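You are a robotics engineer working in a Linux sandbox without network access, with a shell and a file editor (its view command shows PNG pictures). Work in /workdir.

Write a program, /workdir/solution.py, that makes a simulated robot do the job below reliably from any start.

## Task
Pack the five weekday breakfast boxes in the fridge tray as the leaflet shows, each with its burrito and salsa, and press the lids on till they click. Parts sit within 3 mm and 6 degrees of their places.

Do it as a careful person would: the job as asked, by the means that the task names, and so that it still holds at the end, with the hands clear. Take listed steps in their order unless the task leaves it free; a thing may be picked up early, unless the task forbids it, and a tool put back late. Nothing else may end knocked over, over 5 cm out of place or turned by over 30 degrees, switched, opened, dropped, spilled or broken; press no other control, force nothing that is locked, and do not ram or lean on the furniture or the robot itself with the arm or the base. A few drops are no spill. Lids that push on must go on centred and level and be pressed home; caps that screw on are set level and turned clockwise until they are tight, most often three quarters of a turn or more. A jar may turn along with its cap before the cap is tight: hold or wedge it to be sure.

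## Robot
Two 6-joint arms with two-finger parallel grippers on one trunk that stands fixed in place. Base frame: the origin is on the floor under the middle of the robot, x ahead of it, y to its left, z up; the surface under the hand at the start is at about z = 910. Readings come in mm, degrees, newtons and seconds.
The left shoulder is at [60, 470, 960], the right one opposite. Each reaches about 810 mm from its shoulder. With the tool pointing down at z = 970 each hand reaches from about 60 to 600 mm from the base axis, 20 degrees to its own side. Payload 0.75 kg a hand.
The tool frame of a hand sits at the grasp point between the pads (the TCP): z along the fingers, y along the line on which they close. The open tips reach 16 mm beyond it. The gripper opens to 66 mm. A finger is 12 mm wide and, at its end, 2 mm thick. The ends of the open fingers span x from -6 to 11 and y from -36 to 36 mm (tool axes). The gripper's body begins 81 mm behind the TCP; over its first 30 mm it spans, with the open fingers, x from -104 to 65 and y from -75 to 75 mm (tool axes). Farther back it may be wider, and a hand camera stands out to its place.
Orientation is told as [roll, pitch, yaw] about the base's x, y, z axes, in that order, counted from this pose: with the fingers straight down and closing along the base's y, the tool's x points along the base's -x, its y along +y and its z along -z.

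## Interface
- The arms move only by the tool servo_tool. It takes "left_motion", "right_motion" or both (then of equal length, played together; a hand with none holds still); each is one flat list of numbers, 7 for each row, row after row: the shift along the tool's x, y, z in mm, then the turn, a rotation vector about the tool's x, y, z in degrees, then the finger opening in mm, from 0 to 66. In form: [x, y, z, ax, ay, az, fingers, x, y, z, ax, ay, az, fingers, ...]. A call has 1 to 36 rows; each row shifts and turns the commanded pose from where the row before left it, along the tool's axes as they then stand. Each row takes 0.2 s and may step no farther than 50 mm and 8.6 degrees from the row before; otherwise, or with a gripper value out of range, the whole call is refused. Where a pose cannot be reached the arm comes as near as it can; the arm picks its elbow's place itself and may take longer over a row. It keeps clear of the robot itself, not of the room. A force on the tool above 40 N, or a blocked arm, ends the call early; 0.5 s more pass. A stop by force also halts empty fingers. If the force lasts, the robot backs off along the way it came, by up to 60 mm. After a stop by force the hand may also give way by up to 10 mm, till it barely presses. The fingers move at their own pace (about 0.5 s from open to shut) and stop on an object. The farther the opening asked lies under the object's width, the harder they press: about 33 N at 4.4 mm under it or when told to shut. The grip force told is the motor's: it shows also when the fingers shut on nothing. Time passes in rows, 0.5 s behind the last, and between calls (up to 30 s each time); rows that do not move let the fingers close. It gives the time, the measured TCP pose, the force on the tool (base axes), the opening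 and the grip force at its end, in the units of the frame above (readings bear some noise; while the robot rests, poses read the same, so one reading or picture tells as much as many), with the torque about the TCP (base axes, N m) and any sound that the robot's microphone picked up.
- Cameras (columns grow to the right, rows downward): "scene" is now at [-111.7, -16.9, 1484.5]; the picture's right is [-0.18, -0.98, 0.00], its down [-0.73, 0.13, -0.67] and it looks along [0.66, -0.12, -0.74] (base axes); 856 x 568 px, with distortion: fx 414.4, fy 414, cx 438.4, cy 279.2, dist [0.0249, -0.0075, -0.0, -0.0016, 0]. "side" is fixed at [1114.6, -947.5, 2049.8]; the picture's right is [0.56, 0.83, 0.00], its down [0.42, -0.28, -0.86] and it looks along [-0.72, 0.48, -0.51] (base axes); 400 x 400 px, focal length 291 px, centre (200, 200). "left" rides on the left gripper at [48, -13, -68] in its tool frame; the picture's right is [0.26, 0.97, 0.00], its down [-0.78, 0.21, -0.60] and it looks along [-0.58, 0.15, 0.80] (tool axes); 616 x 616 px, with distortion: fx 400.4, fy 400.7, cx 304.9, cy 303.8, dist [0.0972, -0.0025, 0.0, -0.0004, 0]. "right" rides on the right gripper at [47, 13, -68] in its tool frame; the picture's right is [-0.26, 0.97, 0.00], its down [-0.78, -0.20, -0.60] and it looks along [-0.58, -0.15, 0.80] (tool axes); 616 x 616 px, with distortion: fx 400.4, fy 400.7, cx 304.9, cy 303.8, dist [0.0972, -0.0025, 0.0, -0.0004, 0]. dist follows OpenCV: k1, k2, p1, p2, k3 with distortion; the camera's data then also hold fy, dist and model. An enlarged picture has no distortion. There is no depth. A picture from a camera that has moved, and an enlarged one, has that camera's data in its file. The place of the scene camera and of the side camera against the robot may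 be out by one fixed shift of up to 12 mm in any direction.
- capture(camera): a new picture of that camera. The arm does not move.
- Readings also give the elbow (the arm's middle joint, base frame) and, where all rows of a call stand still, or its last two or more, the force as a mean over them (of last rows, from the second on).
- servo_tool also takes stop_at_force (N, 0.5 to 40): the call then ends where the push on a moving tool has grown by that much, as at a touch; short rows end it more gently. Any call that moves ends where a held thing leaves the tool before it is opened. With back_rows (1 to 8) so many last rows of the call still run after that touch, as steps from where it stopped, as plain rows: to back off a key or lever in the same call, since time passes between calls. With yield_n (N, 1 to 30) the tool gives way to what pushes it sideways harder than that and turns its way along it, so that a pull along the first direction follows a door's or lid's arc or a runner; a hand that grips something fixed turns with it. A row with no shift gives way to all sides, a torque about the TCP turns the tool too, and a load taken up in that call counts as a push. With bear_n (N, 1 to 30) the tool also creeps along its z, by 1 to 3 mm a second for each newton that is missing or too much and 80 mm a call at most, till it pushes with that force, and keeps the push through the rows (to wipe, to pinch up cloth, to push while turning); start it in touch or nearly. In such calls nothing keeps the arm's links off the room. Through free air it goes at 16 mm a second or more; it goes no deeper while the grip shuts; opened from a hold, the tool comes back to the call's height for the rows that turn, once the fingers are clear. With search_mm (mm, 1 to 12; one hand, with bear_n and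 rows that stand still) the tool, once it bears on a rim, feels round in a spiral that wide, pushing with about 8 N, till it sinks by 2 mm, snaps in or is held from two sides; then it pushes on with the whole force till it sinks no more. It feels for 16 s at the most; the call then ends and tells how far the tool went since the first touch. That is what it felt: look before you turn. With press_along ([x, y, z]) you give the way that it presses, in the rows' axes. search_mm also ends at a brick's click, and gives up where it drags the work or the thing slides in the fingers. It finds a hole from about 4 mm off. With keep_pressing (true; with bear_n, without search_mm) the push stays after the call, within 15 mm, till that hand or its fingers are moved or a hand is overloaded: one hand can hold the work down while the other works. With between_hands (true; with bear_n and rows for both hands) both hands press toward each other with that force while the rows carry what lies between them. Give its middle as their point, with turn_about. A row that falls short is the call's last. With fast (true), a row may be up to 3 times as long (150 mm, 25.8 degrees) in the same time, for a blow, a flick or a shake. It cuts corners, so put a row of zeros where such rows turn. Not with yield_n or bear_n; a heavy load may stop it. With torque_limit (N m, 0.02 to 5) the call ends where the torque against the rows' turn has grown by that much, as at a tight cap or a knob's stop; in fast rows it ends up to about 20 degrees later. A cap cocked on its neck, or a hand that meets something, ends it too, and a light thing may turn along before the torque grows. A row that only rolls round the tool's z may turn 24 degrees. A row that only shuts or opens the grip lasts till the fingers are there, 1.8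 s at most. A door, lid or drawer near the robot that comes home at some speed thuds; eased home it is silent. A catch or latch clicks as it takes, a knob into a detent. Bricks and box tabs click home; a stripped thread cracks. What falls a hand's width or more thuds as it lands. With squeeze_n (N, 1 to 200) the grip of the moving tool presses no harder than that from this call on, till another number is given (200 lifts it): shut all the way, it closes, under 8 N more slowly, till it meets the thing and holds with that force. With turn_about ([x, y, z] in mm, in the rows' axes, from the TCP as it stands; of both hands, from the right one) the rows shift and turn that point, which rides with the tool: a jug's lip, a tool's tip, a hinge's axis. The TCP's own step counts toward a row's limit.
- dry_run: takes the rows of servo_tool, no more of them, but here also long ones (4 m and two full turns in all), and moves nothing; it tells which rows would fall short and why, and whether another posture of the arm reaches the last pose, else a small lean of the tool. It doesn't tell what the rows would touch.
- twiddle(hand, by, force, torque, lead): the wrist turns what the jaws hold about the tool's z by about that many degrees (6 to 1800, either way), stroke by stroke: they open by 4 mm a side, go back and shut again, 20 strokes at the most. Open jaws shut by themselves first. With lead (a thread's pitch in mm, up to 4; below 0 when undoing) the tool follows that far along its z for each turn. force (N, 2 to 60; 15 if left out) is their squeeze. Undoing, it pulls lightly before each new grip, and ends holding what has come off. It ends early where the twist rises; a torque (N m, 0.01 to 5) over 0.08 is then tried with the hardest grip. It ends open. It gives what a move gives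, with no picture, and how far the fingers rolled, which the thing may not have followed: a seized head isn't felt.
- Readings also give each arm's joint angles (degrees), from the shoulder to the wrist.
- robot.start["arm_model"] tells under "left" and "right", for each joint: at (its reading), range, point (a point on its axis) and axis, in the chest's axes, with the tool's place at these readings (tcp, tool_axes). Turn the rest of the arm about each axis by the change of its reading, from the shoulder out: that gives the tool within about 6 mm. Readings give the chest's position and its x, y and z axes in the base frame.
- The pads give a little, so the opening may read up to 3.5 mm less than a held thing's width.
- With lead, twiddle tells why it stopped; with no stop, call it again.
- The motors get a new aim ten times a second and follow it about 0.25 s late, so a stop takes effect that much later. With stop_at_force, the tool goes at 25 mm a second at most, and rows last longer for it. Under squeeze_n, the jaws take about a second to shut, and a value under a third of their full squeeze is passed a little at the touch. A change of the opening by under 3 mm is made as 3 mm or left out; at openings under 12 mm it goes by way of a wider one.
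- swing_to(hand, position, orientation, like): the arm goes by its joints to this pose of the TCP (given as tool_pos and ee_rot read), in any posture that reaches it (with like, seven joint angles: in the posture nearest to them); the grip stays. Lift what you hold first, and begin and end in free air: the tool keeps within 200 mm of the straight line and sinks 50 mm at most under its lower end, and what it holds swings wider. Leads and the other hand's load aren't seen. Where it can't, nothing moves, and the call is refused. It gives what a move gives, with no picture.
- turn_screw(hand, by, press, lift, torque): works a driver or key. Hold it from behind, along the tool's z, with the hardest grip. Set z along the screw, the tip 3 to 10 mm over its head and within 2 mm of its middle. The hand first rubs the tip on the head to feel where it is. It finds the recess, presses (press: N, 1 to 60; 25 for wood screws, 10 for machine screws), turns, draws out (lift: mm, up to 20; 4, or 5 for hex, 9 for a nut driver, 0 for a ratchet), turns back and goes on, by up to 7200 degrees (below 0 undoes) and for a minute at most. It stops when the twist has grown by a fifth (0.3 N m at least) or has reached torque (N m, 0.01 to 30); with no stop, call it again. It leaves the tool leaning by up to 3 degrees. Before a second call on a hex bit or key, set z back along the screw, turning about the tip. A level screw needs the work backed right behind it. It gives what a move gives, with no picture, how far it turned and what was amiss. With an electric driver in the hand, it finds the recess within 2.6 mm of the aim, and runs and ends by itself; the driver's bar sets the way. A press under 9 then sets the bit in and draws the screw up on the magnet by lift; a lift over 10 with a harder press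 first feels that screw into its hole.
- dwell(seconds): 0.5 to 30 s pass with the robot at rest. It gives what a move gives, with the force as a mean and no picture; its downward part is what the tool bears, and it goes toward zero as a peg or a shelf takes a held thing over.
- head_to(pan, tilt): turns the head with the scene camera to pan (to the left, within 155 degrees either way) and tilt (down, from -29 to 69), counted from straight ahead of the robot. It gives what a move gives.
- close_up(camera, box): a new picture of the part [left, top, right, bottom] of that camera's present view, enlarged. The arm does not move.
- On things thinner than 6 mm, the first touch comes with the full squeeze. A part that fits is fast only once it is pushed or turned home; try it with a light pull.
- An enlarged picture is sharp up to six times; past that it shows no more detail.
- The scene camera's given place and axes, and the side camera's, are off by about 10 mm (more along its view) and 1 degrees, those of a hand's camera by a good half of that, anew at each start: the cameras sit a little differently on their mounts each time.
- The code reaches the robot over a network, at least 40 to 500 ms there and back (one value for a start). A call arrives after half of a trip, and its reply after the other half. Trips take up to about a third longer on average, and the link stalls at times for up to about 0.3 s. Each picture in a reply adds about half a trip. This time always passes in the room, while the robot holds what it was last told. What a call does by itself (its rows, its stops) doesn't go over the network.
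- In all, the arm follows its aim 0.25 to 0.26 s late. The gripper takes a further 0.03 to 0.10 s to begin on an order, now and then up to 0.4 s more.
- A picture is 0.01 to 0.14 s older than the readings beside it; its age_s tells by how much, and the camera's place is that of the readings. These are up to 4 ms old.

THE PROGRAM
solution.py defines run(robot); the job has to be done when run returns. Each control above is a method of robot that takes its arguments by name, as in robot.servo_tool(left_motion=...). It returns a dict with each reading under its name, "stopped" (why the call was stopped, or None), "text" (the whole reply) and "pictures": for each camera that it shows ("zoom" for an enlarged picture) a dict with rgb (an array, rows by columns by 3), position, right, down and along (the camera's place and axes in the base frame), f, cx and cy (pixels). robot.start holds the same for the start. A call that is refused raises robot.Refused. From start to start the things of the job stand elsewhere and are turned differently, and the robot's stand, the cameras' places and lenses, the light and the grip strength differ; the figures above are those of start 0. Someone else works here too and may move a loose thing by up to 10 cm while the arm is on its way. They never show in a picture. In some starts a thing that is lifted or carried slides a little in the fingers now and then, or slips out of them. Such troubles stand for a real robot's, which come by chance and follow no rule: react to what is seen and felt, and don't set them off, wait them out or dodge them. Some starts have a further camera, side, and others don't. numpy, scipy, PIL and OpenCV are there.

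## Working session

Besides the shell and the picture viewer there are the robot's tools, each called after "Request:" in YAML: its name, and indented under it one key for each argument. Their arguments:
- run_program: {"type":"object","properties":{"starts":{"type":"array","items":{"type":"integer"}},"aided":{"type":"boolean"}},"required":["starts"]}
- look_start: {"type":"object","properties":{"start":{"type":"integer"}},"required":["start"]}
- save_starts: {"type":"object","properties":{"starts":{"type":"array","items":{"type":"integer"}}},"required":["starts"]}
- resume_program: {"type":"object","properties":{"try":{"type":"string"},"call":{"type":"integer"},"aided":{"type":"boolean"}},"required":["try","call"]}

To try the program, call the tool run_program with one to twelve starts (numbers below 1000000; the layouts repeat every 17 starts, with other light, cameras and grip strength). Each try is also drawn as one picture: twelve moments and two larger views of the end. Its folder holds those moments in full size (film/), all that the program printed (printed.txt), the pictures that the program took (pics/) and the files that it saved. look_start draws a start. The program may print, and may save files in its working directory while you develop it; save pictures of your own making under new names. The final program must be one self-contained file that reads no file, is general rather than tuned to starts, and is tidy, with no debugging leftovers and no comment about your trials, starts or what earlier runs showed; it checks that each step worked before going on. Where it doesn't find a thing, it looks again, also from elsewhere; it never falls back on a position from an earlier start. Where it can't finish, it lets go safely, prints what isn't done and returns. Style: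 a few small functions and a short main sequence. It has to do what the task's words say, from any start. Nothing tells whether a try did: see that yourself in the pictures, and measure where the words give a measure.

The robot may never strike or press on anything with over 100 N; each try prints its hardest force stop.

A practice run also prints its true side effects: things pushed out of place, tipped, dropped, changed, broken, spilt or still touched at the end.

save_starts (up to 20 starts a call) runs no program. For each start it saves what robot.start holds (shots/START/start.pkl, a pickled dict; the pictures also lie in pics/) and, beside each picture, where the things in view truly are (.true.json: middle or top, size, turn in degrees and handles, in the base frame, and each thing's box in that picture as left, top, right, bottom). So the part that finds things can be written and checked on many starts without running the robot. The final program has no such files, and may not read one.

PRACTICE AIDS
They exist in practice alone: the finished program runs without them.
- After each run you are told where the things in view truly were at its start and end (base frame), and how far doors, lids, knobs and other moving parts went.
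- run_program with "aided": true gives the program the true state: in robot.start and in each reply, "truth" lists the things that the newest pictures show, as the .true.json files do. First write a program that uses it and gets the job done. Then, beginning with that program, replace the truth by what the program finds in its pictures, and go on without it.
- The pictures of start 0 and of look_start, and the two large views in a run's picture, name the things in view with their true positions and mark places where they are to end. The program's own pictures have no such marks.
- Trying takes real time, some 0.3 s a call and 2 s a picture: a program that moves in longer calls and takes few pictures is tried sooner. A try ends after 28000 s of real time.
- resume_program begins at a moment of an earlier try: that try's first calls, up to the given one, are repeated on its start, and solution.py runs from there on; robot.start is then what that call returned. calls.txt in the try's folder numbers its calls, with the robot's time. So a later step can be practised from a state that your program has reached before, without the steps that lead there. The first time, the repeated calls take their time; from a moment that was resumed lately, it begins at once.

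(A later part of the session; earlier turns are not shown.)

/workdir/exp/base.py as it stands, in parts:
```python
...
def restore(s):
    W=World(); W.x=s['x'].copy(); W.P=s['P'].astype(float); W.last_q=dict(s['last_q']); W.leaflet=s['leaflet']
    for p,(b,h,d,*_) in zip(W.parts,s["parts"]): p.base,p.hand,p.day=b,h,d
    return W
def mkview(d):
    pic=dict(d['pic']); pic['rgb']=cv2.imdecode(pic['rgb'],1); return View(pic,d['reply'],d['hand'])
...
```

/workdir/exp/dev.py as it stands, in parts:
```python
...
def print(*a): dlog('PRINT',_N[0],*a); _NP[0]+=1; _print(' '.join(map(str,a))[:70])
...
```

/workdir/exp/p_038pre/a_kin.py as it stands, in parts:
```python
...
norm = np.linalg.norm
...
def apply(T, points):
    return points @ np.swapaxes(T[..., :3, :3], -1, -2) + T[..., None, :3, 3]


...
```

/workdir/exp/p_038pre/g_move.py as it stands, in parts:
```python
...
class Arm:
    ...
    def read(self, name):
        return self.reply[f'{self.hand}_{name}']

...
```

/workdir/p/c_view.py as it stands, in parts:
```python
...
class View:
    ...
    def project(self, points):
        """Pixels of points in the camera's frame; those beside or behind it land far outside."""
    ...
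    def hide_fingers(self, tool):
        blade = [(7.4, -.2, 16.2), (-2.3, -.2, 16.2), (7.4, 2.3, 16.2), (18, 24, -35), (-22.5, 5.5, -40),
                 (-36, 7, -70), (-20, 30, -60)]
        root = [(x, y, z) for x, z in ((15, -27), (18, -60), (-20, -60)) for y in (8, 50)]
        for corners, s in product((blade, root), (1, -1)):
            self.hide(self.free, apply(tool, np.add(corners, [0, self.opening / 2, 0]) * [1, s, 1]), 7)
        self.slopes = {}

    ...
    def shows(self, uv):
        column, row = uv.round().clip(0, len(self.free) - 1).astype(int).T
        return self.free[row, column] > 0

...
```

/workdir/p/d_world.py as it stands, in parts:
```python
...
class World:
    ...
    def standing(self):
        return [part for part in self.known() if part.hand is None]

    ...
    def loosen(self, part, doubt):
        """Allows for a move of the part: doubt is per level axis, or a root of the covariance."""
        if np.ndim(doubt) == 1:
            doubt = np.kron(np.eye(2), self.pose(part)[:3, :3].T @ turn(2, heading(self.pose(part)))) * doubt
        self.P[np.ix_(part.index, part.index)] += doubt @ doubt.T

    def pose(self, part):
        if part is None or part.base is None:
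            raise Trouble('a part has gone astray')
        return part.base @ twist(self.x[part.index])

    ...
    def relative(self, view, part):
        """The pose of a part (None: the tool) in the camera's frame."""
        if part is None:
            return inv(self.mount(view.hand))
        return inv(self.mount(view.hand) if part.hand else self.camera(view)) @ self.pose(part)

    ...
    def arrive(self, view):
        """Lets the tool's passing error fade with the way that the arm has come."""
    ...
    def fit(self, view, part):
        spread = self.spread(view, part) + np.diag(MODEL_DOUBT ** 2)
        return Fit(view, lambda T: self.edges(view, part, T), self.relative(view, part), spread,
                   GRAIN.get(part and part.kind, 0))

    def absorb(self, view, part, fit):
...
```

View /workdir/v/a.png

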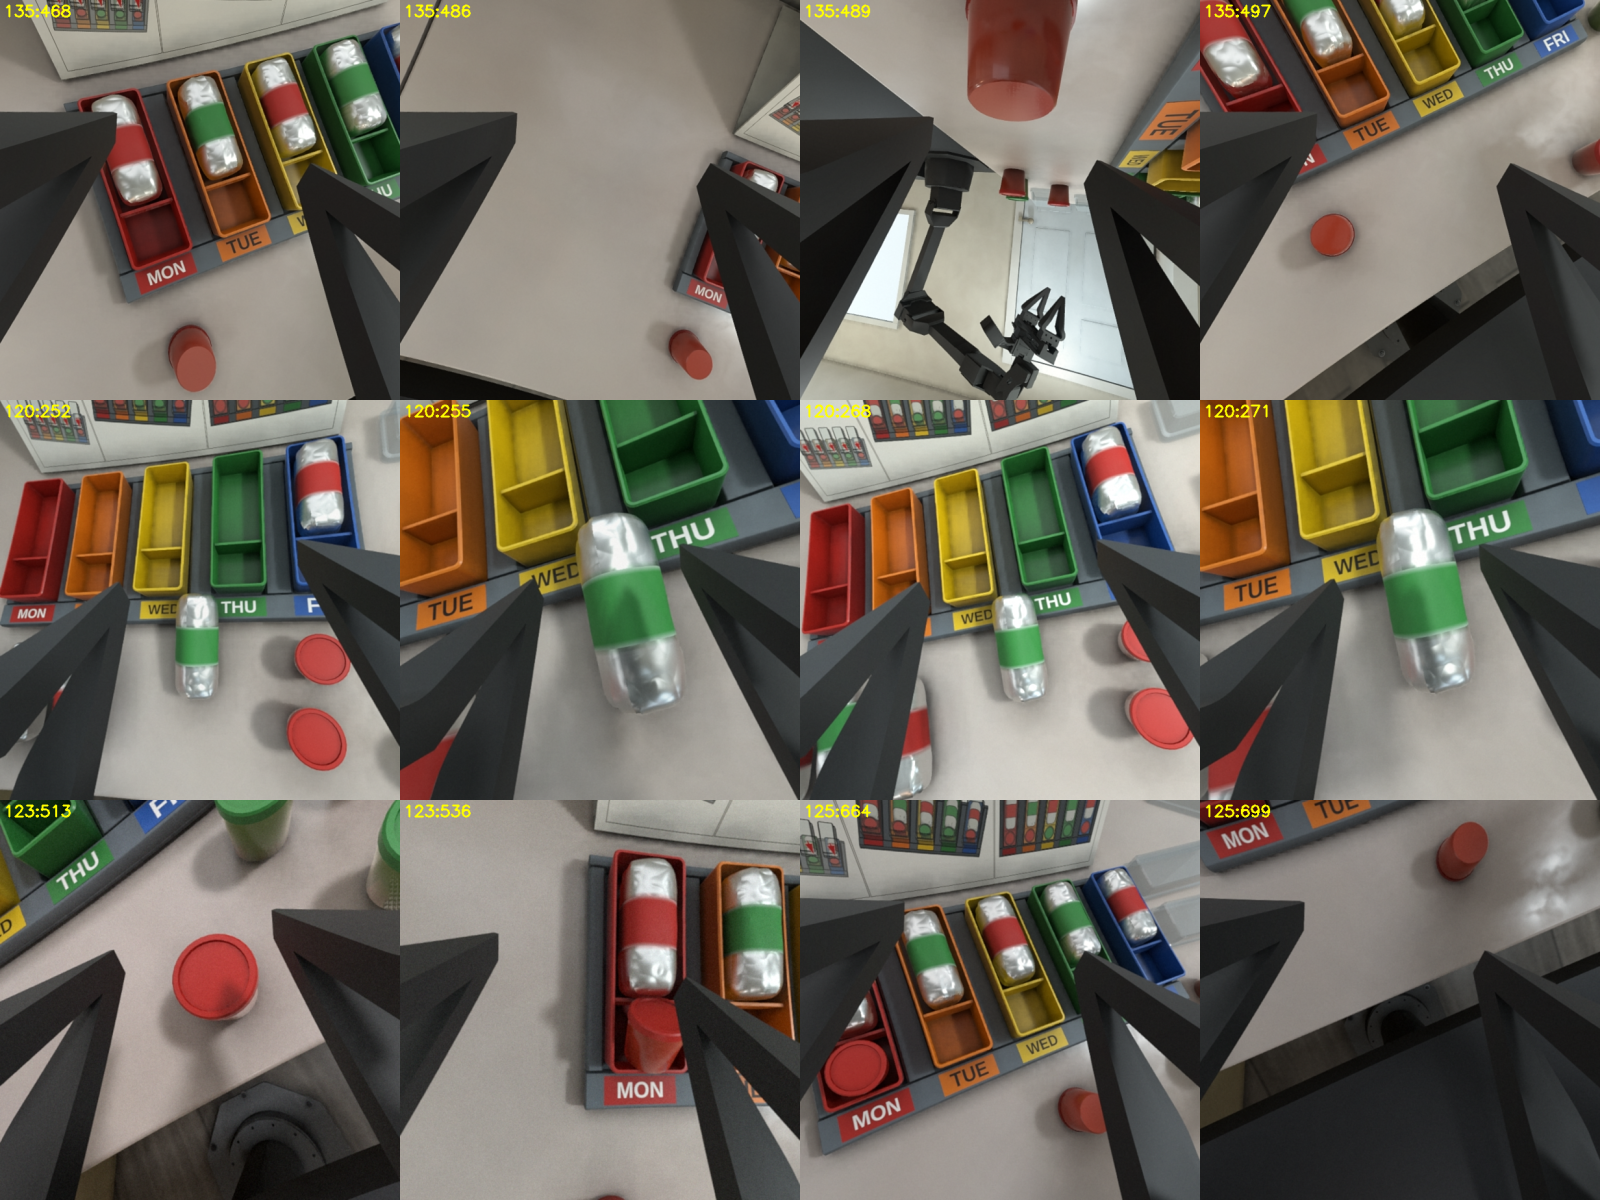

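```bash
cd /workdir; cat > exp/realslips.py <<'E'
import glob,re,sys
import numpy as np
for f in sorted(sum([glob.glob(f'runs/{r}_*/log.txt') for r in sys.argv[1:]],[])):
    L=open(f).read().split('\n'); out=[]
    for i,l in enumerate(L):
        if l.startswith('   !') and 'left the tool' in l and 'FORCED' not in l:
            pk=max(k for k in range(i) if L[k].startswith('PICK')); placed=any(m.startswith('PLACE') for m in L[pk:i])
            p0=[int(v) for v in re.search(r'\((.*?)\)',L[pk]).group(1).split(',')]
            if p0[2]>912 and 'box' not in L[pk]: continue
            nxt=[m for x in L[i:i+40] for m in re.findall(r'\+\w+ \w+\(([-\d,]+)\)',x)][:1]
            d=np.hypot(*np.subtract([int(v) for v in nxt[0].split(',')][:2],p0[:2])) if nxt else -1
            looks=sum(m.startswith('  look') for m in L[next((k for k in range(pk,i) if L[k].startswith('PLACE')),i):i])
            out.append(f"{L[pk].split()[3][:3]}:{'carry' if placed else 'lift'}{looks or ''}/{d:.0f}")
    if out: print(f[5:-8],*out)
E
python3 exp/realslips.py 031 032 033 034 037 038
```

```text
Traceback (most recent call last):
  File "/workdir/exp/realslips.py", line 7, in <module>
    pk=max(k for k in range(i) if L[k].startswith('PICK')); placed=any(m.startswith('PLACE') for m in L[pk:i])
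ValueError: max() iterable argument is empty
```

```bash
cd /workdir; grep -n -B9 -A5 -E 'TROUBLE.*(fell short|far off)' runs/038_start127/log.txt runs/038_start134/log.txt | cut -c18-260
```

```text
/log.txt-89-   ~ 118 box[791, 381, 926][1, -1, 0]
/log.txt-90-   fingers 118 0 -> 2.1 33.1 1.0s
/log.txt-91-  look 120 l t=299 
/log.txt-92-   load 120 1.00/22 held [ 0.1 -2.1  0.4 -0.7 -0.1  0.8] op 1.8
/log.txt-93-PLACE 120 yellow box [520. 360. 910.] 90
/log.txt-94-   ~ 121 box[621, 407, 926][-1, 0, 0]
/log.txt-95-  look 122 l t=307 obox:1.00/37
/log.txt-96-   load 122 1.00/29 held [-0.3 -1.7 -3.8  2.2 -1.4  0.6] op 1.8
/log.txt-97-   ! 123 servo_tool None ["left hand out of reach, approached as far as the arm can: row 4 (row 4: the arm can't take that pose from this posture; short by 15.0 mm and 4.0 degrees)"]
/log.txt:98:TROUBLE in place the left arm fell short
/log.txt-99-PRINT 123 Trying again: the left arm fell short
/log.txt-100-RECOVER 123 
/log.txt-101-   dwell 124
/log.txt-102-   settle 127 1.1 n 0 d=599
/log.txt-103-   stroke 129 1 5.6 n 2 [ 0.8  0.2 -0.3  0.4 -0.   0.3] F [0.0, -0.2, -1.1]

/log.txt-116-   settle 142 0.7 n 0 d=599
/log.txt-117-   stroke 144 0 -0.0 n 2 [-0.6  0.5 -0.  -0.5  0.6 -0.2] F [-3.7, 0.2, -2.6]
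/log.txt-118-   ~ 145 box[790, 384, 926][-2, 1, 0]
/log.txt-119-   fingers 145 0 -> 1.9 33.1 1.2s
/log.txt-120-  look 147 l t=357 
/log.txt-121-   load 147 1.00/22 held [ 1.8 -2.9 -1.2 -1.7 -1.5  0.5] op 1.6
/log.txt-122-PLACE 147 yellow box [520. 360. 910.] 90
/log.txt-123-  look 149 l t=364 obox:0.98/41
/log.txt-124-   load 149 1.00/30 held [-0.2 -1.5 -3.6  2.  -1.3  0.4] op 1.6
/log.txt:125:TROUBLE in place the left hand is far off its way
/log.txt-126-PRINT 150 Trying again: the left hand is far off its way
/log.txt-127-RECOVER 150 
/log.txt-128-   dwell 151
/log.txt-129-   settle 155 1.5 n 2 d=600
/log.txt-130-   stroke 157 1 0.9 n 2 [ 2.3 -0.1 -1.2  4.   0.7  1.2] F [-5.1, 0.6, -2.5]

/log.txt-144-   settle 171 0.7 n 1 d=601
/log.txt-145-   stroke 173 0 1.1 n 2 [ 0.1 -0.7  0.   0.  -0.8  0.4] F [2.6, -1.4, -0.9]
/log.txt-146-   ~ 174 box[792, 385, 926][0, -1, 0]
/log.txt-147-   fingers 174 0 -> 1.9 33.0 1.2s
/log.txt-148-  look 176 l t=419 
/log.txt-149-   load 176 1.00/22 held [ 0.  -1.7  0.5 -1.2 -0.2  0.1] op 1.6
/log.txt-150-PLACE 176 yellow box [520. 360. 910.] 90
/log.txt-151-  look 178 l t=427 obox:1.00/49
/log.txt-152-   load 178 1.00/30 held [-0.2 -1.5 -3.7  2.3 -1.3  0.4] op 1.6
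/log.txt:153:TROUBLE in place the left hand is far off its way
/log.txt-154-PRINT 179 Trying again: the left hand is far off its way
/log.txt-155-RECOVER 179 
/log.txt-156-   dwell 180
/log.txt-157-   settle 182 1.2 n 0 d=601
/log.txt-158-   ~ 184 box[794, 386, 927][0, -1, -1]

/log.txt-97-   settle 129 1.0 n 0 d=572
/log.txt-98-   settle 131 0.9 n 1 d=572
/log.txt-99-   stroke 135 0 0.5 n 4 [-0.3 -1.   0.  -0.3 -0.9  0.2] F [0.7, 0.3, -0.9]
/log.txt-100-   fingers 136 0 -> 56.6 22.6 1.2s
/log.txt-101-  look 138 r t=342 gtra:1.00/52
/log.txt-102-   load 138 0.92/48 held [ 0.3 -0.3  0.6 -0.2 -0.5 -0.3] op 56.6
/log.txt-103-PLACE 138 green box [ 562.5 -162.   915.9] 1
/log.txt-104-  look 142 r t=360 gtra:1.00/48
/log.txt-105-   load 142 0.82/56 held [-10.5   1.  -20.   -0.8  20.8   1.2] op 56.8
/log.txt:106:TROUBLE in place the right hand is far off its way
/log.txt-107-PRINT 143 Trying again: the right hand is far off its way
/log.txt-108-RECOVER 143 
/log.txt-109-   dwell 144
/log.txt-110-   settle 147 1.9 n 0 d=571
/log.txt-111-   ~ 148 box[515, 9, 942][-1, 5, 1]
```

```bash
cd /workdir; python3 exp/realslips.py 032 033 034 037 038; cat exp/moves.py; python3 exp/moves.py 038_start127 120 123 | cut -c1-150 | head -70
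```

```text
032_start22 bur:lift/43
032_start34 bur:lift/1
032_start38 bur:carry/186
032_start46 box:lift/21 bur:lift/1 bur:lift/0 cup:lift/11
032_start47 cup:lift/10
032_start50 bur:lift/1 cup:lift/7
033_start56 box:carry/54 bur:lift/2
033_start61 cup:carry/16
034_start69 box:lift/2 box:lift/6 lid:carry/424
034_start72 box:carry/140 bur:lift/5
034_start74 bur:carry/276 cup:carry/167
034_start80 box:carry/256 bur:carry/8
034_start82 box:carry1/408
034_start83 box:carry/18
037_start102 box:carry1/5
037_start106 bur:carry2/314
037_start117 bur:carry/-1 cup:lift/2
038_start119 bur:carry/5
038_start121 bur:lift/1 lid:carry/20
038_start125 bur:lift/2
038_start130 cup:lift/11
038_start132 bur:lift/1
038_start135 box:lift/3 box:lift/10 bur:carry/12
exec(open('/workdir/exp/base.py').read())
def moves(run):
    out=[]
    with open(f'/workdir/runs/{run}/moves.pkl','rb') as f:
        while True:
            try: out.append(pickle.load(f))
            except EOFError: return out
if __name__=='__main__':
    f=lambda v,p=2:' '.join('%6.*f'%(p,x) for x in v)
    for d in moves(sys.argv[1]):
        if int(sys.argv[2])<=d['n']<=int(sys.argv[3]) and d['c'][-1] is not None:
            print(d['n'],len(d['c']),'q',f(d['q'],1),'| dq',f(d['q']-d['q0']),'| q-c',f(d['q']-d['c'][-1]),'| trim',f(d['trim'].mean(0),1))
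121 28 q    4.6   -6.0  121.9   -3.2   21.5 -174.2 | dq  -5.72 -59.10  92.13  26.66 -44.91 -38.47 | q-c   0.06   0.86   0.05  -0.34   0.49   0.25 | tr
123 4 q   14.7  -14.8  129.1  -58.4    4.0 -101.0 | dq  10.13  -8.74   7.11 -55.30 -17.57  73.20 | q-c -12.38   1.23  -1.67  78.34 -17.79 -89.62 | tri
```

```bash
cd /workdir; cat > exp/zbias.py <<'E'
exec(open('/workdir/exp/base.py').read())
R=[]
for r in sys.argv[1:]:
    L=[d for d in looks('038_start'+r) if d['n']<330]
    for d in L[::2]:
        W0=restore(d['world']); v=None
        for i,p in enumerate(W0.parts):
            if p.kind!='burrito' or p.base is None or p.hand or W0.pose(p)[2,3]>912 or W0.P[p.index[0],p.index[0]]>30: continue
            v=v or mkview(d); W=restore(d['world']); p=W.parts[i]; W.arrive(v); v.hide_fingers(W.relative(v,None)); rel=W.relative(v,p)
            uv=v.project(rel[None,:3,3])
            if not v.shows(uv)[0]: continue
            W.loosen(p,np.array([8,8,8,1,8,4.])); f=W.fit(v,p)
            if f.match<.8 or f.share<.8: continue
            W.absorb(v,p,f); T=W.pose(p); R.append([int(r),rel[2,3],T[2,3]-910,np.degrees(T[2,0])*np.sign(T[0,0]),np.sqrt(W.P[p.index[2],p.index[2]]),p.hue=='red'])
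A=np.array(R)
for lo,hi in((0,170),(170,260),(260,330),(330,500)):
    B=A[(A[:,1]>lo)&(A[:,1]<=hi)]
    for red in (0,1): C=B[B[:,5]==red]; print(lo,hi,red,len(C),'z',C[:,2].mean().round(1),C[:,2].std().round(1),'pitch',C[:,3].mean().round(1),C[:,3].std().round(1),'sd',C[:,4].mean().round(1))
E
python3 exp/zbias.py 119 120 121 122 125 130; python3 - <<'E'
exec(open('/workdir/exp/base.py').read())
for r,ns in (('120',(252,255,268,271)),('125',(327,330,378,406)),('130',(273,297,327))):
  L=looks('038_start'+r)
  for i,d in enumerate(L[:-1]):
    if min(abs(d['n']-n) for n in ns)>1: continue
    W=restore(L[i+1]['world'])
    for p in W.standing():
        T=W.pose(p)
        if p.kind=='burrito' and T[2,3]>913 and p.day is None:
            c=apply(T,np.array([[0,0,21.2]]))[0]; t=min([t for t in d['truth'] if 'burrito' in t['name']],key=lambda t:norm(np.subtract(t['centre'],c)),default=None)
            print(r,d['n'],c.round(),'pitch %.0f roll %.0f'%(np.degrees(T[2,0]),np.degrees(T[2,1])),'sdz %.1f'%np.sqrt(W.P[p.index[2],p.index[2]]),t and (t['centre'],t['yaw'],t['tilt'],t['foot_top_z']))
E
```

```text
0 170 0 1 z -0.5 0.0 pitch 0.4 0.0 sd 2.3
0 170 1 3 z -1.6 0.5 pitch 1.0 1.0 sd 2.3
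170 260 0 3 z -0.6 1.1 pitch -0.2 1.8 sd 2.5
170 260 1 3 z -0.4 0.9 pitch -0.7 0.7 sd 2.3
260 330 0 7 z -0.4 1.0 pitch -1.1 1.3 sd 3.5
260 330 1 16 z -2.7 1.3 pitch -0.3 1.3 sd 3.7
330 500 0 8 z -4.7 2.6 pitch -0.8 0.8 sd 4.2
330 500 1 7 z -2.5 3.0 pitch -0.2 0.8 sd 4.2
120 252 [412. -17. 941.] pitch 14 roll -1 sdz 3.2 ([416.0, -17.0, 941.0], -112.0, 103, [902.0, 981.0])
120 268 [407. -17. 949.] pitch 2 roll -1 sdz 3.1 ([416.0, -17.0, 941.0], -112.0, 103, [902.0, 981.0])
120 271 [407. -18. 948.] pitch 3 roll -1 sdz 2.0 ([416.0, -17.0, 941.0], -112.0, 103, [902.0, 981.0])
125 328 [ 547. -213.  975.] pitch 11 roll -1 sdz 2.8 ([537.0, -217.0, 961.0], -91.0, 90, [932.0, 991.0])
125 378 [ 544. -212.  972.] pitch 8 roll -2 sdz 1.6 ([537.0, -217.0, 961.0], -91.0, 90, [932.0, 991.0])
125 406 [ 537. -212.  975.] pitch -15 roll -0 sdz 2.0 ([537.0, -217.0, 961.0], -91.0, 90, [932.0, 991.0])
130 274 [ 523. -204.  976.] pitch 13 roll -0 sdz 2.2 ([522.0, -203.0, 961.0], -90.0, 90, [932.0, 991.0])
130 297 [575.  97. 940.] pitch -1 roll -0 sdz 1.5 ([582.0, 96.0, 941.0], -91.0, 90, [920.0, 962.0])
130 297 [ 520. -204.  975.] pitch 12 roll -1 sdz 1.7 ([522.0, -203.0, 961.0], -90.0, 90, [932.0, 991.0])
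130 327 [575.  97. 940.] pitch -1 roll -0 sdz 1.5 ([582.0, 96.0, 941.0], -91.0, 90, [920.0, 962.0])
130 327 [ 511. -204.  975.] pitch -15 roll -0 sdz 1.7 ([523.0, -203.0, 961.0], -90.0, 90, [932.0, 991.0])
```

```bash
cd /workdir; grep -n -B16 -A1 -E 'TROUBLE.*not get down' runs/038_start121/log.txt runs/038_start122/log.txt | cut -c18-170 | head -64; for r in 034 038; do echo $r; cat runs/${r}_start*/log.txt | python3 -c "
import sys,re
import numpy as np
R={};k=None;n=0
for l in sys.stdin:
    if l.startswith('PICK'): k=l.split()[3]+('p' if l.split()[-1][1]=='p' else ''); n=0
    if l.startswith('   load'):
        n+=1; v=[float(x) for x in re.search(r'\[(.*)\]',l).group(1).split()]
        if n==2: R.setdefault(k,[]).append([np.linalg.norm(v[:3]),np.linalg.norm(v[3:])])
for k,v in R.items(): v=np.array(v); print(k,len(v),np.sort(v[:,0])[-5:].round(1),np.sort(v[:,1])[-5:].round(1))
"; done
```

```text
/log.txt-116-PICK 149 yellow box (787,241,910,32) Lp-81/46
/log.txt-117-  look 151 l t=345 ybox:0.97/39
/log.txt-118-   settle 151 0.7 n 0 d=601
/log.txt-119-   settle 152 0.6 n 0 d=601
/log.txt-120-   ~ 153 box[633, 254, 926][1, 0, 0]
/log.txt-121-   ~ 154 box[632, 254, 926][-1, 0, 0]
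/log.txt-122-   stroke 154 0 4.4 n 2 [ 1.2  0.6  0.   1.3  0.5 -0.1] F [-2.8, 0.1, 1.7]
/log.txt-123-   ~ 155 box[633, 254, 926][1, 0, 0]
/log.txt-124-   settle 156 0.2 n 1 d=601
/log.txt-125-   ~ 158 box[633, 253, 926][0, -1, 0]
/log.txt-126-   stroke 158 0 5.6 n 2 [ 1.3 -0.6  0.   1.3 -0.6  0.1] F [-11.1, 2.1, 0.8]
/log.txt-127-   ~ 159 box[633, 254, 926][0, 1, 0]
/log.txt-128-   settle 160 1.0 n 1 d=601
/log.txt-129-   ~ 161 box[633, 253, 926][0, -1, 0]
/log.txt-130-   ~ 162 box[633, 254, 926][0, 1, 0]
/log.txt-131-   stroke 162 0 4.2 n 2 [-1.4  0.6  0.  -1.5  0.7  0.2] F [-5.6, 0.8, 0.4]
/log.txt:132:TROUBLE in pick the fingers did not get down at the yellow box
/log.txt-133-PRINT 162 Trying again: the fingers did not get down at the yellow box

/log.txt-137-INSPECT 165 [706.1 215.6]
/log.txt-138-  look 167 l t=373 gtra:0.87/71 obox:1.00/97 ybox:1.00/60
/log.txt-139-ADVANCE 167
/log.txt-140-PICK 168 yellow box (786,240,910,32) Lp-81/46
/log.txt-141-  look 170 l t=378 obox:1.00/20 ybox:1.00/39
/log.txt-142-   settle 171 0.6 n 1 d=601
/log.txt-143-   settle 172 0.7 n 0 d=601
/log.txt-144-   stroke 174 0 5.5 n 2 [-0.3 -0.1  0.  -0.2 -0.1  0.2] F [5.3, -1.7, 4.5]
/log.txt-145-   settle 175 0.7 n 0 d=601
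/log.txt-146-   ~ 176 box[633, 254, 926][1, 0, 0]
/log.txt-147-   ~ 177 box[634, 253, 926][1, -1, 0]
/log.txt-148-   stroke 177 0 5.4 n 2 [0.9 0.5 0.  1.1 0.2 0.3] F [9.8, -1.6, 8.6]
/log.txt-149-   ~ 178 box[633, 253, 926][-1, 0, 0]
/log.txt-150-   settle 180 0.8 n 2 d=601
/log.txt-151-   ~ 182 box[634, 253, 926][1, 0, 0]
/log.txt-152-   stroke 182 0 4.9 n 2 [-0.3 -0.7  0.  -0.3 -0.8  0.2] F [-2.4, 0.1, 2.8]
/log.txt:153:TROUBLE in pick the fingers did not get down at the yellow box
/log.txt-154-PRINT 182 Trying again: the fingers did not get down at the yellow box

/log.txt-119-  look 151 r t=378 gtra:1.00/133 gbox:1.00/85 gbur:0.97/31 rbur:0.95/21 rcup:0.72/40
/log.txt-120-   result [-0.5 -0.3  0.4  0.7 -0.1 -0.1]
/log.txt-121-   ACCEPT green box 3 [-0.5 -0.3  0.4 -0.1] [-0.5 -0.3  0.4 -0.1]
/log.txt-122-ADVANCE 151
/log.txt-123-PICK 153 yellow box (768,270,910,35) Lp-81/46
/log.txt-124-  look 155 l t=390 ybox:0.97/39
/log.txt-125-   settle 155 1.3 n 0 d=577
/log.txt-126-   settle 158 0.7 n 2 d=577
/log.txt-127-   stroke 160 0 6.7 n 2 [ 1.   0.8  0.   1.2  0.5 -0.3] F [10.0, -1.9, 7.4]
/log.txt-128-   settle 161 0.9 n 0 d=577
/log.txt-129-   ~ 162 box[633, 294, 926][1, 0, 0]
/log.txt-130-   ~ 163 box[634, 293, 926][1, -1, 0]
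/log.txt-131-   stroke 163 0 6.0 n 2 [ 1.9 -0.7  0.   2.1 -1.  -0. ] F [-6.6, 1.8, 3.9]
/log.txt-132-   settle 165 0.7 n 1 d=577
/log.txt-133-   ~ 166 box[634, 293, 927][0, 0, 1]
/log.txt-134-   stroke 167 0 4.7 n 2 [-1.1  0.5  0.  -1.   0.4 -0.4] F [3.3, -1.5, 5.4]
/log.txt:135:TROUBLE in pick the fingers did not get down at the yellow box
/log.txt-136-PRINT 167 Trying again: the fingers did not get down at the yellow box

/log.txt-139-   ~ 169 box[633, 294, 926][-1, 1, -1]
/log.txt-140-INSPECT 170 [692.5 234.9]
/log.txt-141-  look 172 l t=421 gtra:0.77/53 obox:1.00/76 ybox:1.00/49
/log.txt-142-ADVANCE 172
/log.txt-143-PICK 173 yellow box (767,269,910,35) Lp-81/46
/log.txt-144-  look 175 l t=427 ybox:1.00/39
/log.txt-145-   settle 175 1.5 n 0 d=578
034
box 74 [2.3 2.5 2.6 3.2 4.4] [2.4 2.4 2.8 3.  7.1]
boxp 26 [0.6 0.7 0.8 5.1 5.7] [0.5 0.5 0.7 1.5 4.6]
burrito 64 [0. 0. 0. 0. 0.] [0. 0. 0. 0. 0.]
cup 60 [1.3 1.4 1.4 1.5 1.5] [0.3 0.3 0.4 2.8 2.8]
lid 21 [0.  0.  0.  3.9 4.5] [0.  0.  0.  0.7 0.9]
038
box 71 [ 2.9  4.5  5.   9.4 22.6] [ 2.7  3.2  3.6  6.7 20.8]
boxp 28 [1.6 3.9 3.9 4.  4.2] [1.5 2.4 2.6 2.7 2.7]
burrito 69 [0. 0. 0. 0. 0.] [0. 0. 0. 0. 0.]
cup 42 [1.3 1.7 1.8 1.8 1.9] [0.2 0.2 0.3 2.4 2.5]
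lid 14 [0. 0. 0. 0. 0.] [0. 0. 0. 0. 0.]
```

```bash
cd /workdir; ls; ls p exp | head -100; wc -l p/*; cat build.sh
```

```text
build.sh
exp
p
pics
runs
shots
solution.py
src
start0
v
exp:
_r.py
after.py
arm.py
arm2.py
arm3.py
ba.pkl
ba.py
ba2.pkl
ba2.py
base.py
bias.py
brief.py
cams.pkl
creep.py
ctx.py
dent.py
dev.py
downs.py
drift.py
drops.py
e1.py
e10.py
e11.py
e2.py
e3.py
e4.py
e5.py
e6.py
e7.py
e8.py
e9.py
ed1.py
ed2.py
est.py
fake.py
falsepos.py
far.py
far2.py
far3.py
fing.pkl
fing.py
first.py
force_drop.py
force_drop2.py
force_tug.py
forced.py
held.py
hollow.py
inhand.py
job_sim.py
lids.py
lids2.py
loads.py
mid.py
mkresume.py
mount.pkl
moves.py
mv.py
p_032
p_033
p_034
p_037
p_038pre
path.py
pics.py
plan_sim.py
r1.py
r2.py
r3.py
realslips.py
refind.py
resurvey.py
route_stat.py
runfake.py
score.py
show.py
smoke.py
sp.json
sq.py
stat.py
stiff.py
sub.py
t2.py
t3.py
t4.py
t5.py
t6.py
t7.py
t8.py
t9.py
t_far.py
t_far2.py
t_z.py
tray.py
w0.pkl
w1.pkl
w12.pkl
w16.pkl
w4.pkl
  131 p/a_kin.py
   98 p/b_model.py
  143 p/c_view.py
  178 p/d_world.py
  236 p/e_find.py
  265 p/f_plan.py
  288 p/g_move.py
   76 p/h_look.py
  388 p/i_job.py
 1803 total
#!/bin/bash
cd /workdir; cat p/[a-y]_*.py exp/dev.py "$@" > solution.py
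```

```bash
cd /workdir; cat p/a_kin.py p/b_model.py
```

```text
"""Packs five breakfast boxes into the fridge tray: boxes, burritos, salsas, then the lids.

The hand cameras find every part and, in the same filter, calibrate the arms. A planner picks
grasps and hand-over places within reach, and every move is checked in a picture afterwards.
Lengths are in mm and angles in degrees. A part's frame lies in the middle of its underside,
with x along its length (in a box: toward the burrito's compartment) and z up.
"""
from contextlib import suppress
from functools import cache
from itertools import product

import cv2
import numpy as np
from scipy.spatial.transform import Rotation

# The leaflet, Monday to Friday.
DAYS = ['MON', 'TUE', 'WED', 'THU', 'FRI']
LEAFLET = {'box': ['red', 'orange', 'yellow', 'green', 'blue'],
           'burrito': ['red', 'green', 'red', 'green', 'red'],
           'cup': ['red', 'red', 'green', 'green', 'red'],
           'lid': ['clear'] * 5}

TABLE = 910.0
SIDE = {'left': 1, 'right': -1}
inv = np.linalg.inv
norm = np.linalg.norm


class Trouble(Exception):
    """A step did not go as planned."""


# ---------------------------------------------------------------- poses and kinematics

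def turn(axis, angle):
    """Rotation matrices about axis 0, 1 or 2, for one angle or an array of them."""
    c, s = np.cos(np.radians(angle)), np.sin(np.radians(angle))
    R = np.zeros(np.shape(angle) + (3, 3))
    i, j = (axis + 1) % 3, (axis + 2) % 3
    R[..., axis, axis], R[..., i, i], R[..., j, j], R[..., j, i], R[..., i, j] = 1, c, c, s, -s
    return R


def pose(position, R=np.eye(3)):
    T = np.zeros(np.broadcast_shapes(np.shape(position)[:-1], R.shape[:-2]) + (4, 4))
    T[..., :3, :3], T[..., :3, 3], T[..., 3, 3] = R, position, 1
    return T


def twist(v):
    return pose(v[:3], cv2.Rodrigues(np.radians(v[3:]))[0])


def untwist(T):
    return np.r_[T[:3, 3], Rotation.from_matrix(T[:3, :3]).as_rotvec(degrees=True)]


def apply(T, points):
    return points @ np.swapaxes(T[..., :3, :3], -1, -2) + T[..., None, :3, 3]


def raised(T, height):
    return pose([0, 0, height]) @ T


def heading(T):
    return np.degrees(np.arctan2(T[1, 0], T[0, 0]))


def wrap(angle, period=360):
    return (angle + period / 2) % period - period / 2


DOWN = np.diag([-1.0, 1.0, -1.0])
FLANGE = turn(1, -90) @ DOWN
UPPER_ARM, FOREARM, HAND = np.array([60.0, 0, 300]), 300.0, 199.7


def shoulder(hand):
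    return np.array([60.0, 470 * SIDE[hand], 960])


def chain(hand, q):
    """The tool's pose at joint angles q, with the joints' axes and points on them."""
    s = SIDE[hand]
    links = [(2, -s, 0, np.zeros(3)), (1, 1, 0, UPPER_ARM), (1, 1, -90, [FOREARM, 0, 0]),
             (0, -s, 0, np.zeros(3)), (1, 1, 0, np.zeros(3)), (0, -s, 0, [HAND, 0, 0])]
    R, p, axes, points = np.eye(3), shoulder(hand), [], []
    for angle, (axis, sense, zero, link) in zip(q, links):
        axes.append(sense * R[:, axis])
        points.append(p)
        R = R @ turn(axis, sense * angle + zero)
        p = p + R @ link
    return pose(p, R @ FLANGE), np.array(axes), np.array(points)


def forward(hand, q):
    return chain(hand, q)[0]


def wrist(hand, T):
    return T[..., :3, 3] - HAND * T[..., :3, 2] - shoulder(hand)


def inverse(hand, T):
    """Joint angles (elbow up) for one pose or many; out of reach, the arm is stretched."""
    s, w, upper = SIDE[hand], wrist(hand, T), norm(UPPER_ARM)
    d = np.minimum(norm(w, axis=-1), upper + FOREARM - 0.01)
    azimuth = np.degrees(np.arctan2(w[..., 1], w[..., 0]))
    rise = np.degrees(np.arctan2(w[..., 2], np.hypot(w[..., 0], w[..., 1])))
    a = np.degrees(np.arccos((upper ** 2 + d ** 2 - FOREARM ** 2) / (2 * upper * d)))
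    b = np.degrees(np.arccos((FOREARM ** 2 + d ** 2 - upper ** 2) / (2 * FOREARM * d)))
    lift = np.degrees(np.arctan2(UPPER_ARM[2], UPPER_ARM[0])) - rise - a
    M = np.swapaxes(turn(2, azimuth) @ turn(1, b - rise), -1, -2) @ T[..., :3, :3] @ FLANGE.T
    angles = np.degrees([-s * np.arctan2(M[..., 1, 0], -M[..., 2, 0]), np.arccos(M[..., 0, 0].clip(-1, 1)),
                         -s * np.arctan2(M[..., 0, 1], M[..., 0, 2])])
    return np.stack([-s * azimuth, lift, b - rise + 90 - lift, *angles], -1)


def attitude(yaw, tilt, roll=0):
    """A tool pointing down, its camera toward yaw, and its tip tilted that way too."""
    return turn(2, yaw) @ turn(0, roll) @ turn(1, -np.asarray(tilt)) @ np.diag([1.0, -1, -1])


def joints(reply, hand):
    """The joint readings, averaged with those that the tool's reading implies."""
    q = np.delete(reply[hand + '_joint angles'], 2)
    R = Rotation.from_euler('xyz', reply[hand + '_ee_rot'], degrees=True).as_matrix() @ DOWN
    return q + wrap(inverse(hand, pose(reply[hand + '_tool_pos'], R)) - q).clip(-0.1, 0.1) / 2


# ---------------------------------------------------------------- the parts and their edges

# Weights of red, green and blue that make a part stand out from its surroundings.
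HUES = {'red': (1, -.5, -.5), 'orange': (1, -.1, -.9), 'yellow': (.55, .45, -1), 'green': (-.7, 1.4, -.7),
        'blue': (-.8, -.2, 1), 'clear': (-4, 0, 4), 'milky': (0, 1.3, 1.7), 'bright': (1, 1, 1), 'dark': (-.3, -.3, -.3)}
# Half length, half width and height.
SIZE = {'tray': (103.5, 215, 15), 'box': (83, 29, 32), 'burrito': (51, 20.6, 42.3), 'cup': (21.3, 21.3, 40),
        'lid': (86.5, 32.5, 28)}
# Outlines: a core's half length and width, and how far the wall stands out from it at each height.
OUTLINE = {'box': ((77, 23), [(3.1, 0), (5.95, 31)]),
           'cup': ((0, 0), [(21.2, 35), (21.3, 39.8)]),
           'lid': ((77, 23), [(8.5, 0), (9.55, 9), (5.45, 26.9)])}
PITCH, LABELS, DIVIDER, BAND = 86.0, (-99.5, -78.4), -31.0, 16.7


def line(start, end, inward, hue, count):
    """Edge samples: rows of point, direction, the side where the hue is stronger, and the hue."""
    start, end = np.array(start, float), np.array(end, float)
    points = start + (np.arange(count)[:, None] + .5) / count * (end - start)
    return np.hstack([points, np.tile([*(end - start), *inward, *HUES[hue]], (count, 1))])


def finger_edges(opening):
    edges = []
    for s in (1, -1):
        a, b, c, d, e = [(x, s * (opening / 2 + y), z) for x, y, z in [
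            (7.4, -.17, 16.2), (-2.3, -.17, 16.2), (7.4, 2.3, 16.2), (13.8, 15.5, -15), (-22.5, 5.5, -40)]]
        edges += [line(a, b, (0, s, 0), 'dark', 6), line(c, d, (-1, 0, 0), 'dark', 16),
                  line(b, e, (0, s, 0), 'dark', 20)]
    return np.vstack(edges)


def tray_edges(eye):
    edges = [line((101.9, -212, 15), (101.9, 212, 15), (-1, 0, 0), 'dark', 40)]
    edges += [line((-100, s * 214.8, 15), (100, s * 214.8, 15), (0, -s, 0), 'dark', 20)
              for s in (1, -1) if s * eye[1] < 214]
    for day, hue in enumerate(LEAFLET['box']):
        y = (2 - day) * PITCH
        edges.append(line((93.6, y - 28, 15), (93.6, y + 28, 15), (1, 0, 0), 'bright', 8))
        for s, x in zip((1, -1), LABELS):
            edges += [line((x, y - 27, 15.5), (x, y + 27, 15.5), (s, 0, 0), hue, 12),
                      line((-97, y + s * 29.07, 15.5), (-81, y + s * 29.07, 15.5), (0, -s, 0), hue, 6),
                      line((-71, y + s * 31, 15), (89, y + s * 31, 15), (0, s, 0), 'bright', 16)]
    return np.vstack(edges)


def outline_edges(kind, hue, eye):
    """The silhouette of a box, cup or lid, as seen from the point eye of its own frame."""
    (length, width), profile = OUTLINE[kind]
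    if length:
        sides = [(x, s * width, 0, s) for s in (1, -1) for x in np.linspace(-length, length, 32)]
        ends = [(s * length, y, s, 0) for s in (1, -1) for y in np.linspace(-width, width, 16)]
        core, out = np.hsplit(np.array(sides + ends), 2)
    else:
        out = turn(2, np.arange(0, 360, 7.5))[:, :2, 0]
        core = 0 * out
    offset, height = np.array(profile).T
    spread = (((core - eye[:2]) * out).sum(1)[:, None] + offset) / np.maximum(eye[2] - height, 1)
    ring, zero = spread.argmax(1), 0 * out[:, 0]
    return np.c_[core + offset[ring, None] * out, height[ring], out[:, 1], -out[:, 0], zero, -out, zero,
                 np.tile(HUES[hue], (len(out), 1))]


def tipped_edges(hue, eye):
    """The silhouette of a whole cup, from whichever side it is seen."""
    circle, middle = turn(2, np.arange(0, 360, 7.5))[:, :, 0], np.array([0, 0, 20])
    points = np.vstack([radius * circle + [0, 0, z] for radius, z in [(17, 0), *OUTLINE['cup'][1]]])
    rays = (points - eye) @ np.linalg.svd([middle - eye])[2].T
    flat = rays[:, 1:] / rays[:, :1]
    hull = cv2.convexHull(flat.astype(np.float32), returnPoints=False).ravel()
    hull = np.r_[hull, hull[0]]
    way = np.r_[0, norm(np.diff(flat[hull], axis=0), axis=1).cumsum()]
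    ring = np.array([np.interp(np.arange(48) / 48 * way[-1], way, values) for values in points[hull].T]).T
    return np.c_[ring, np.roll(ring, 1, 0) - np.roll(ring, -1, 0), middle - ring, np.tile(HUES[hue], (48, 1))]


def burrito_edges(hue, eye):
    """The outline of the tape round a burrito, whose section is a well-rounded square."""
    a = np.radians(np.arange(-178, 180, 4))
    radius = (abs(np.sin(a)) ** 2.73 + abs(np.cos(a)) ** 2.73) ** (-1 / 2.73)
    y, z = 20.6 * radius * np.sin(a), 21.2 + 21.1 * radius * np.cos(a)
    spread = (y - eye[1]) / np.maximum(eye[2] - z, 1)
    first, last = spread.argmin(), spread.argmax()
    sides = [line((-15, y[i], z[i]), (15, y[i], z[i]), (0, -y[i], 21 - z[i]), hue, 14) for i in (first, last)]
    return np.vstack(sides + [[s * BAND, y[i], z[i], 0, y[i + 1] - y[i - 1], z[i + 1] - z[i - 1], -s, 0, 0, *HUES[hue]]
                              for s in (1, -1) for i in range(first + 4, last - 3, 2)])


def part_edges(kind, hue, eye):
    if kind == 'tray':
        return tray_edges(eye)
    if kind == 'burrito':
        return burrito_edges(hue, eye)
    divider = [line((DIVIDER + s * 1.55, -22, 27.7), (DIVIDER + s * 1.55, 22, 27.7), (-s, 0, 0), 'bright', 10)
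               for s in (1, -1) if kind == 'box' and s * (eye[0] - DIVIDER) < 10]
    return np.vstack([outline_edges(kind, hue, eye)] + divider)
```

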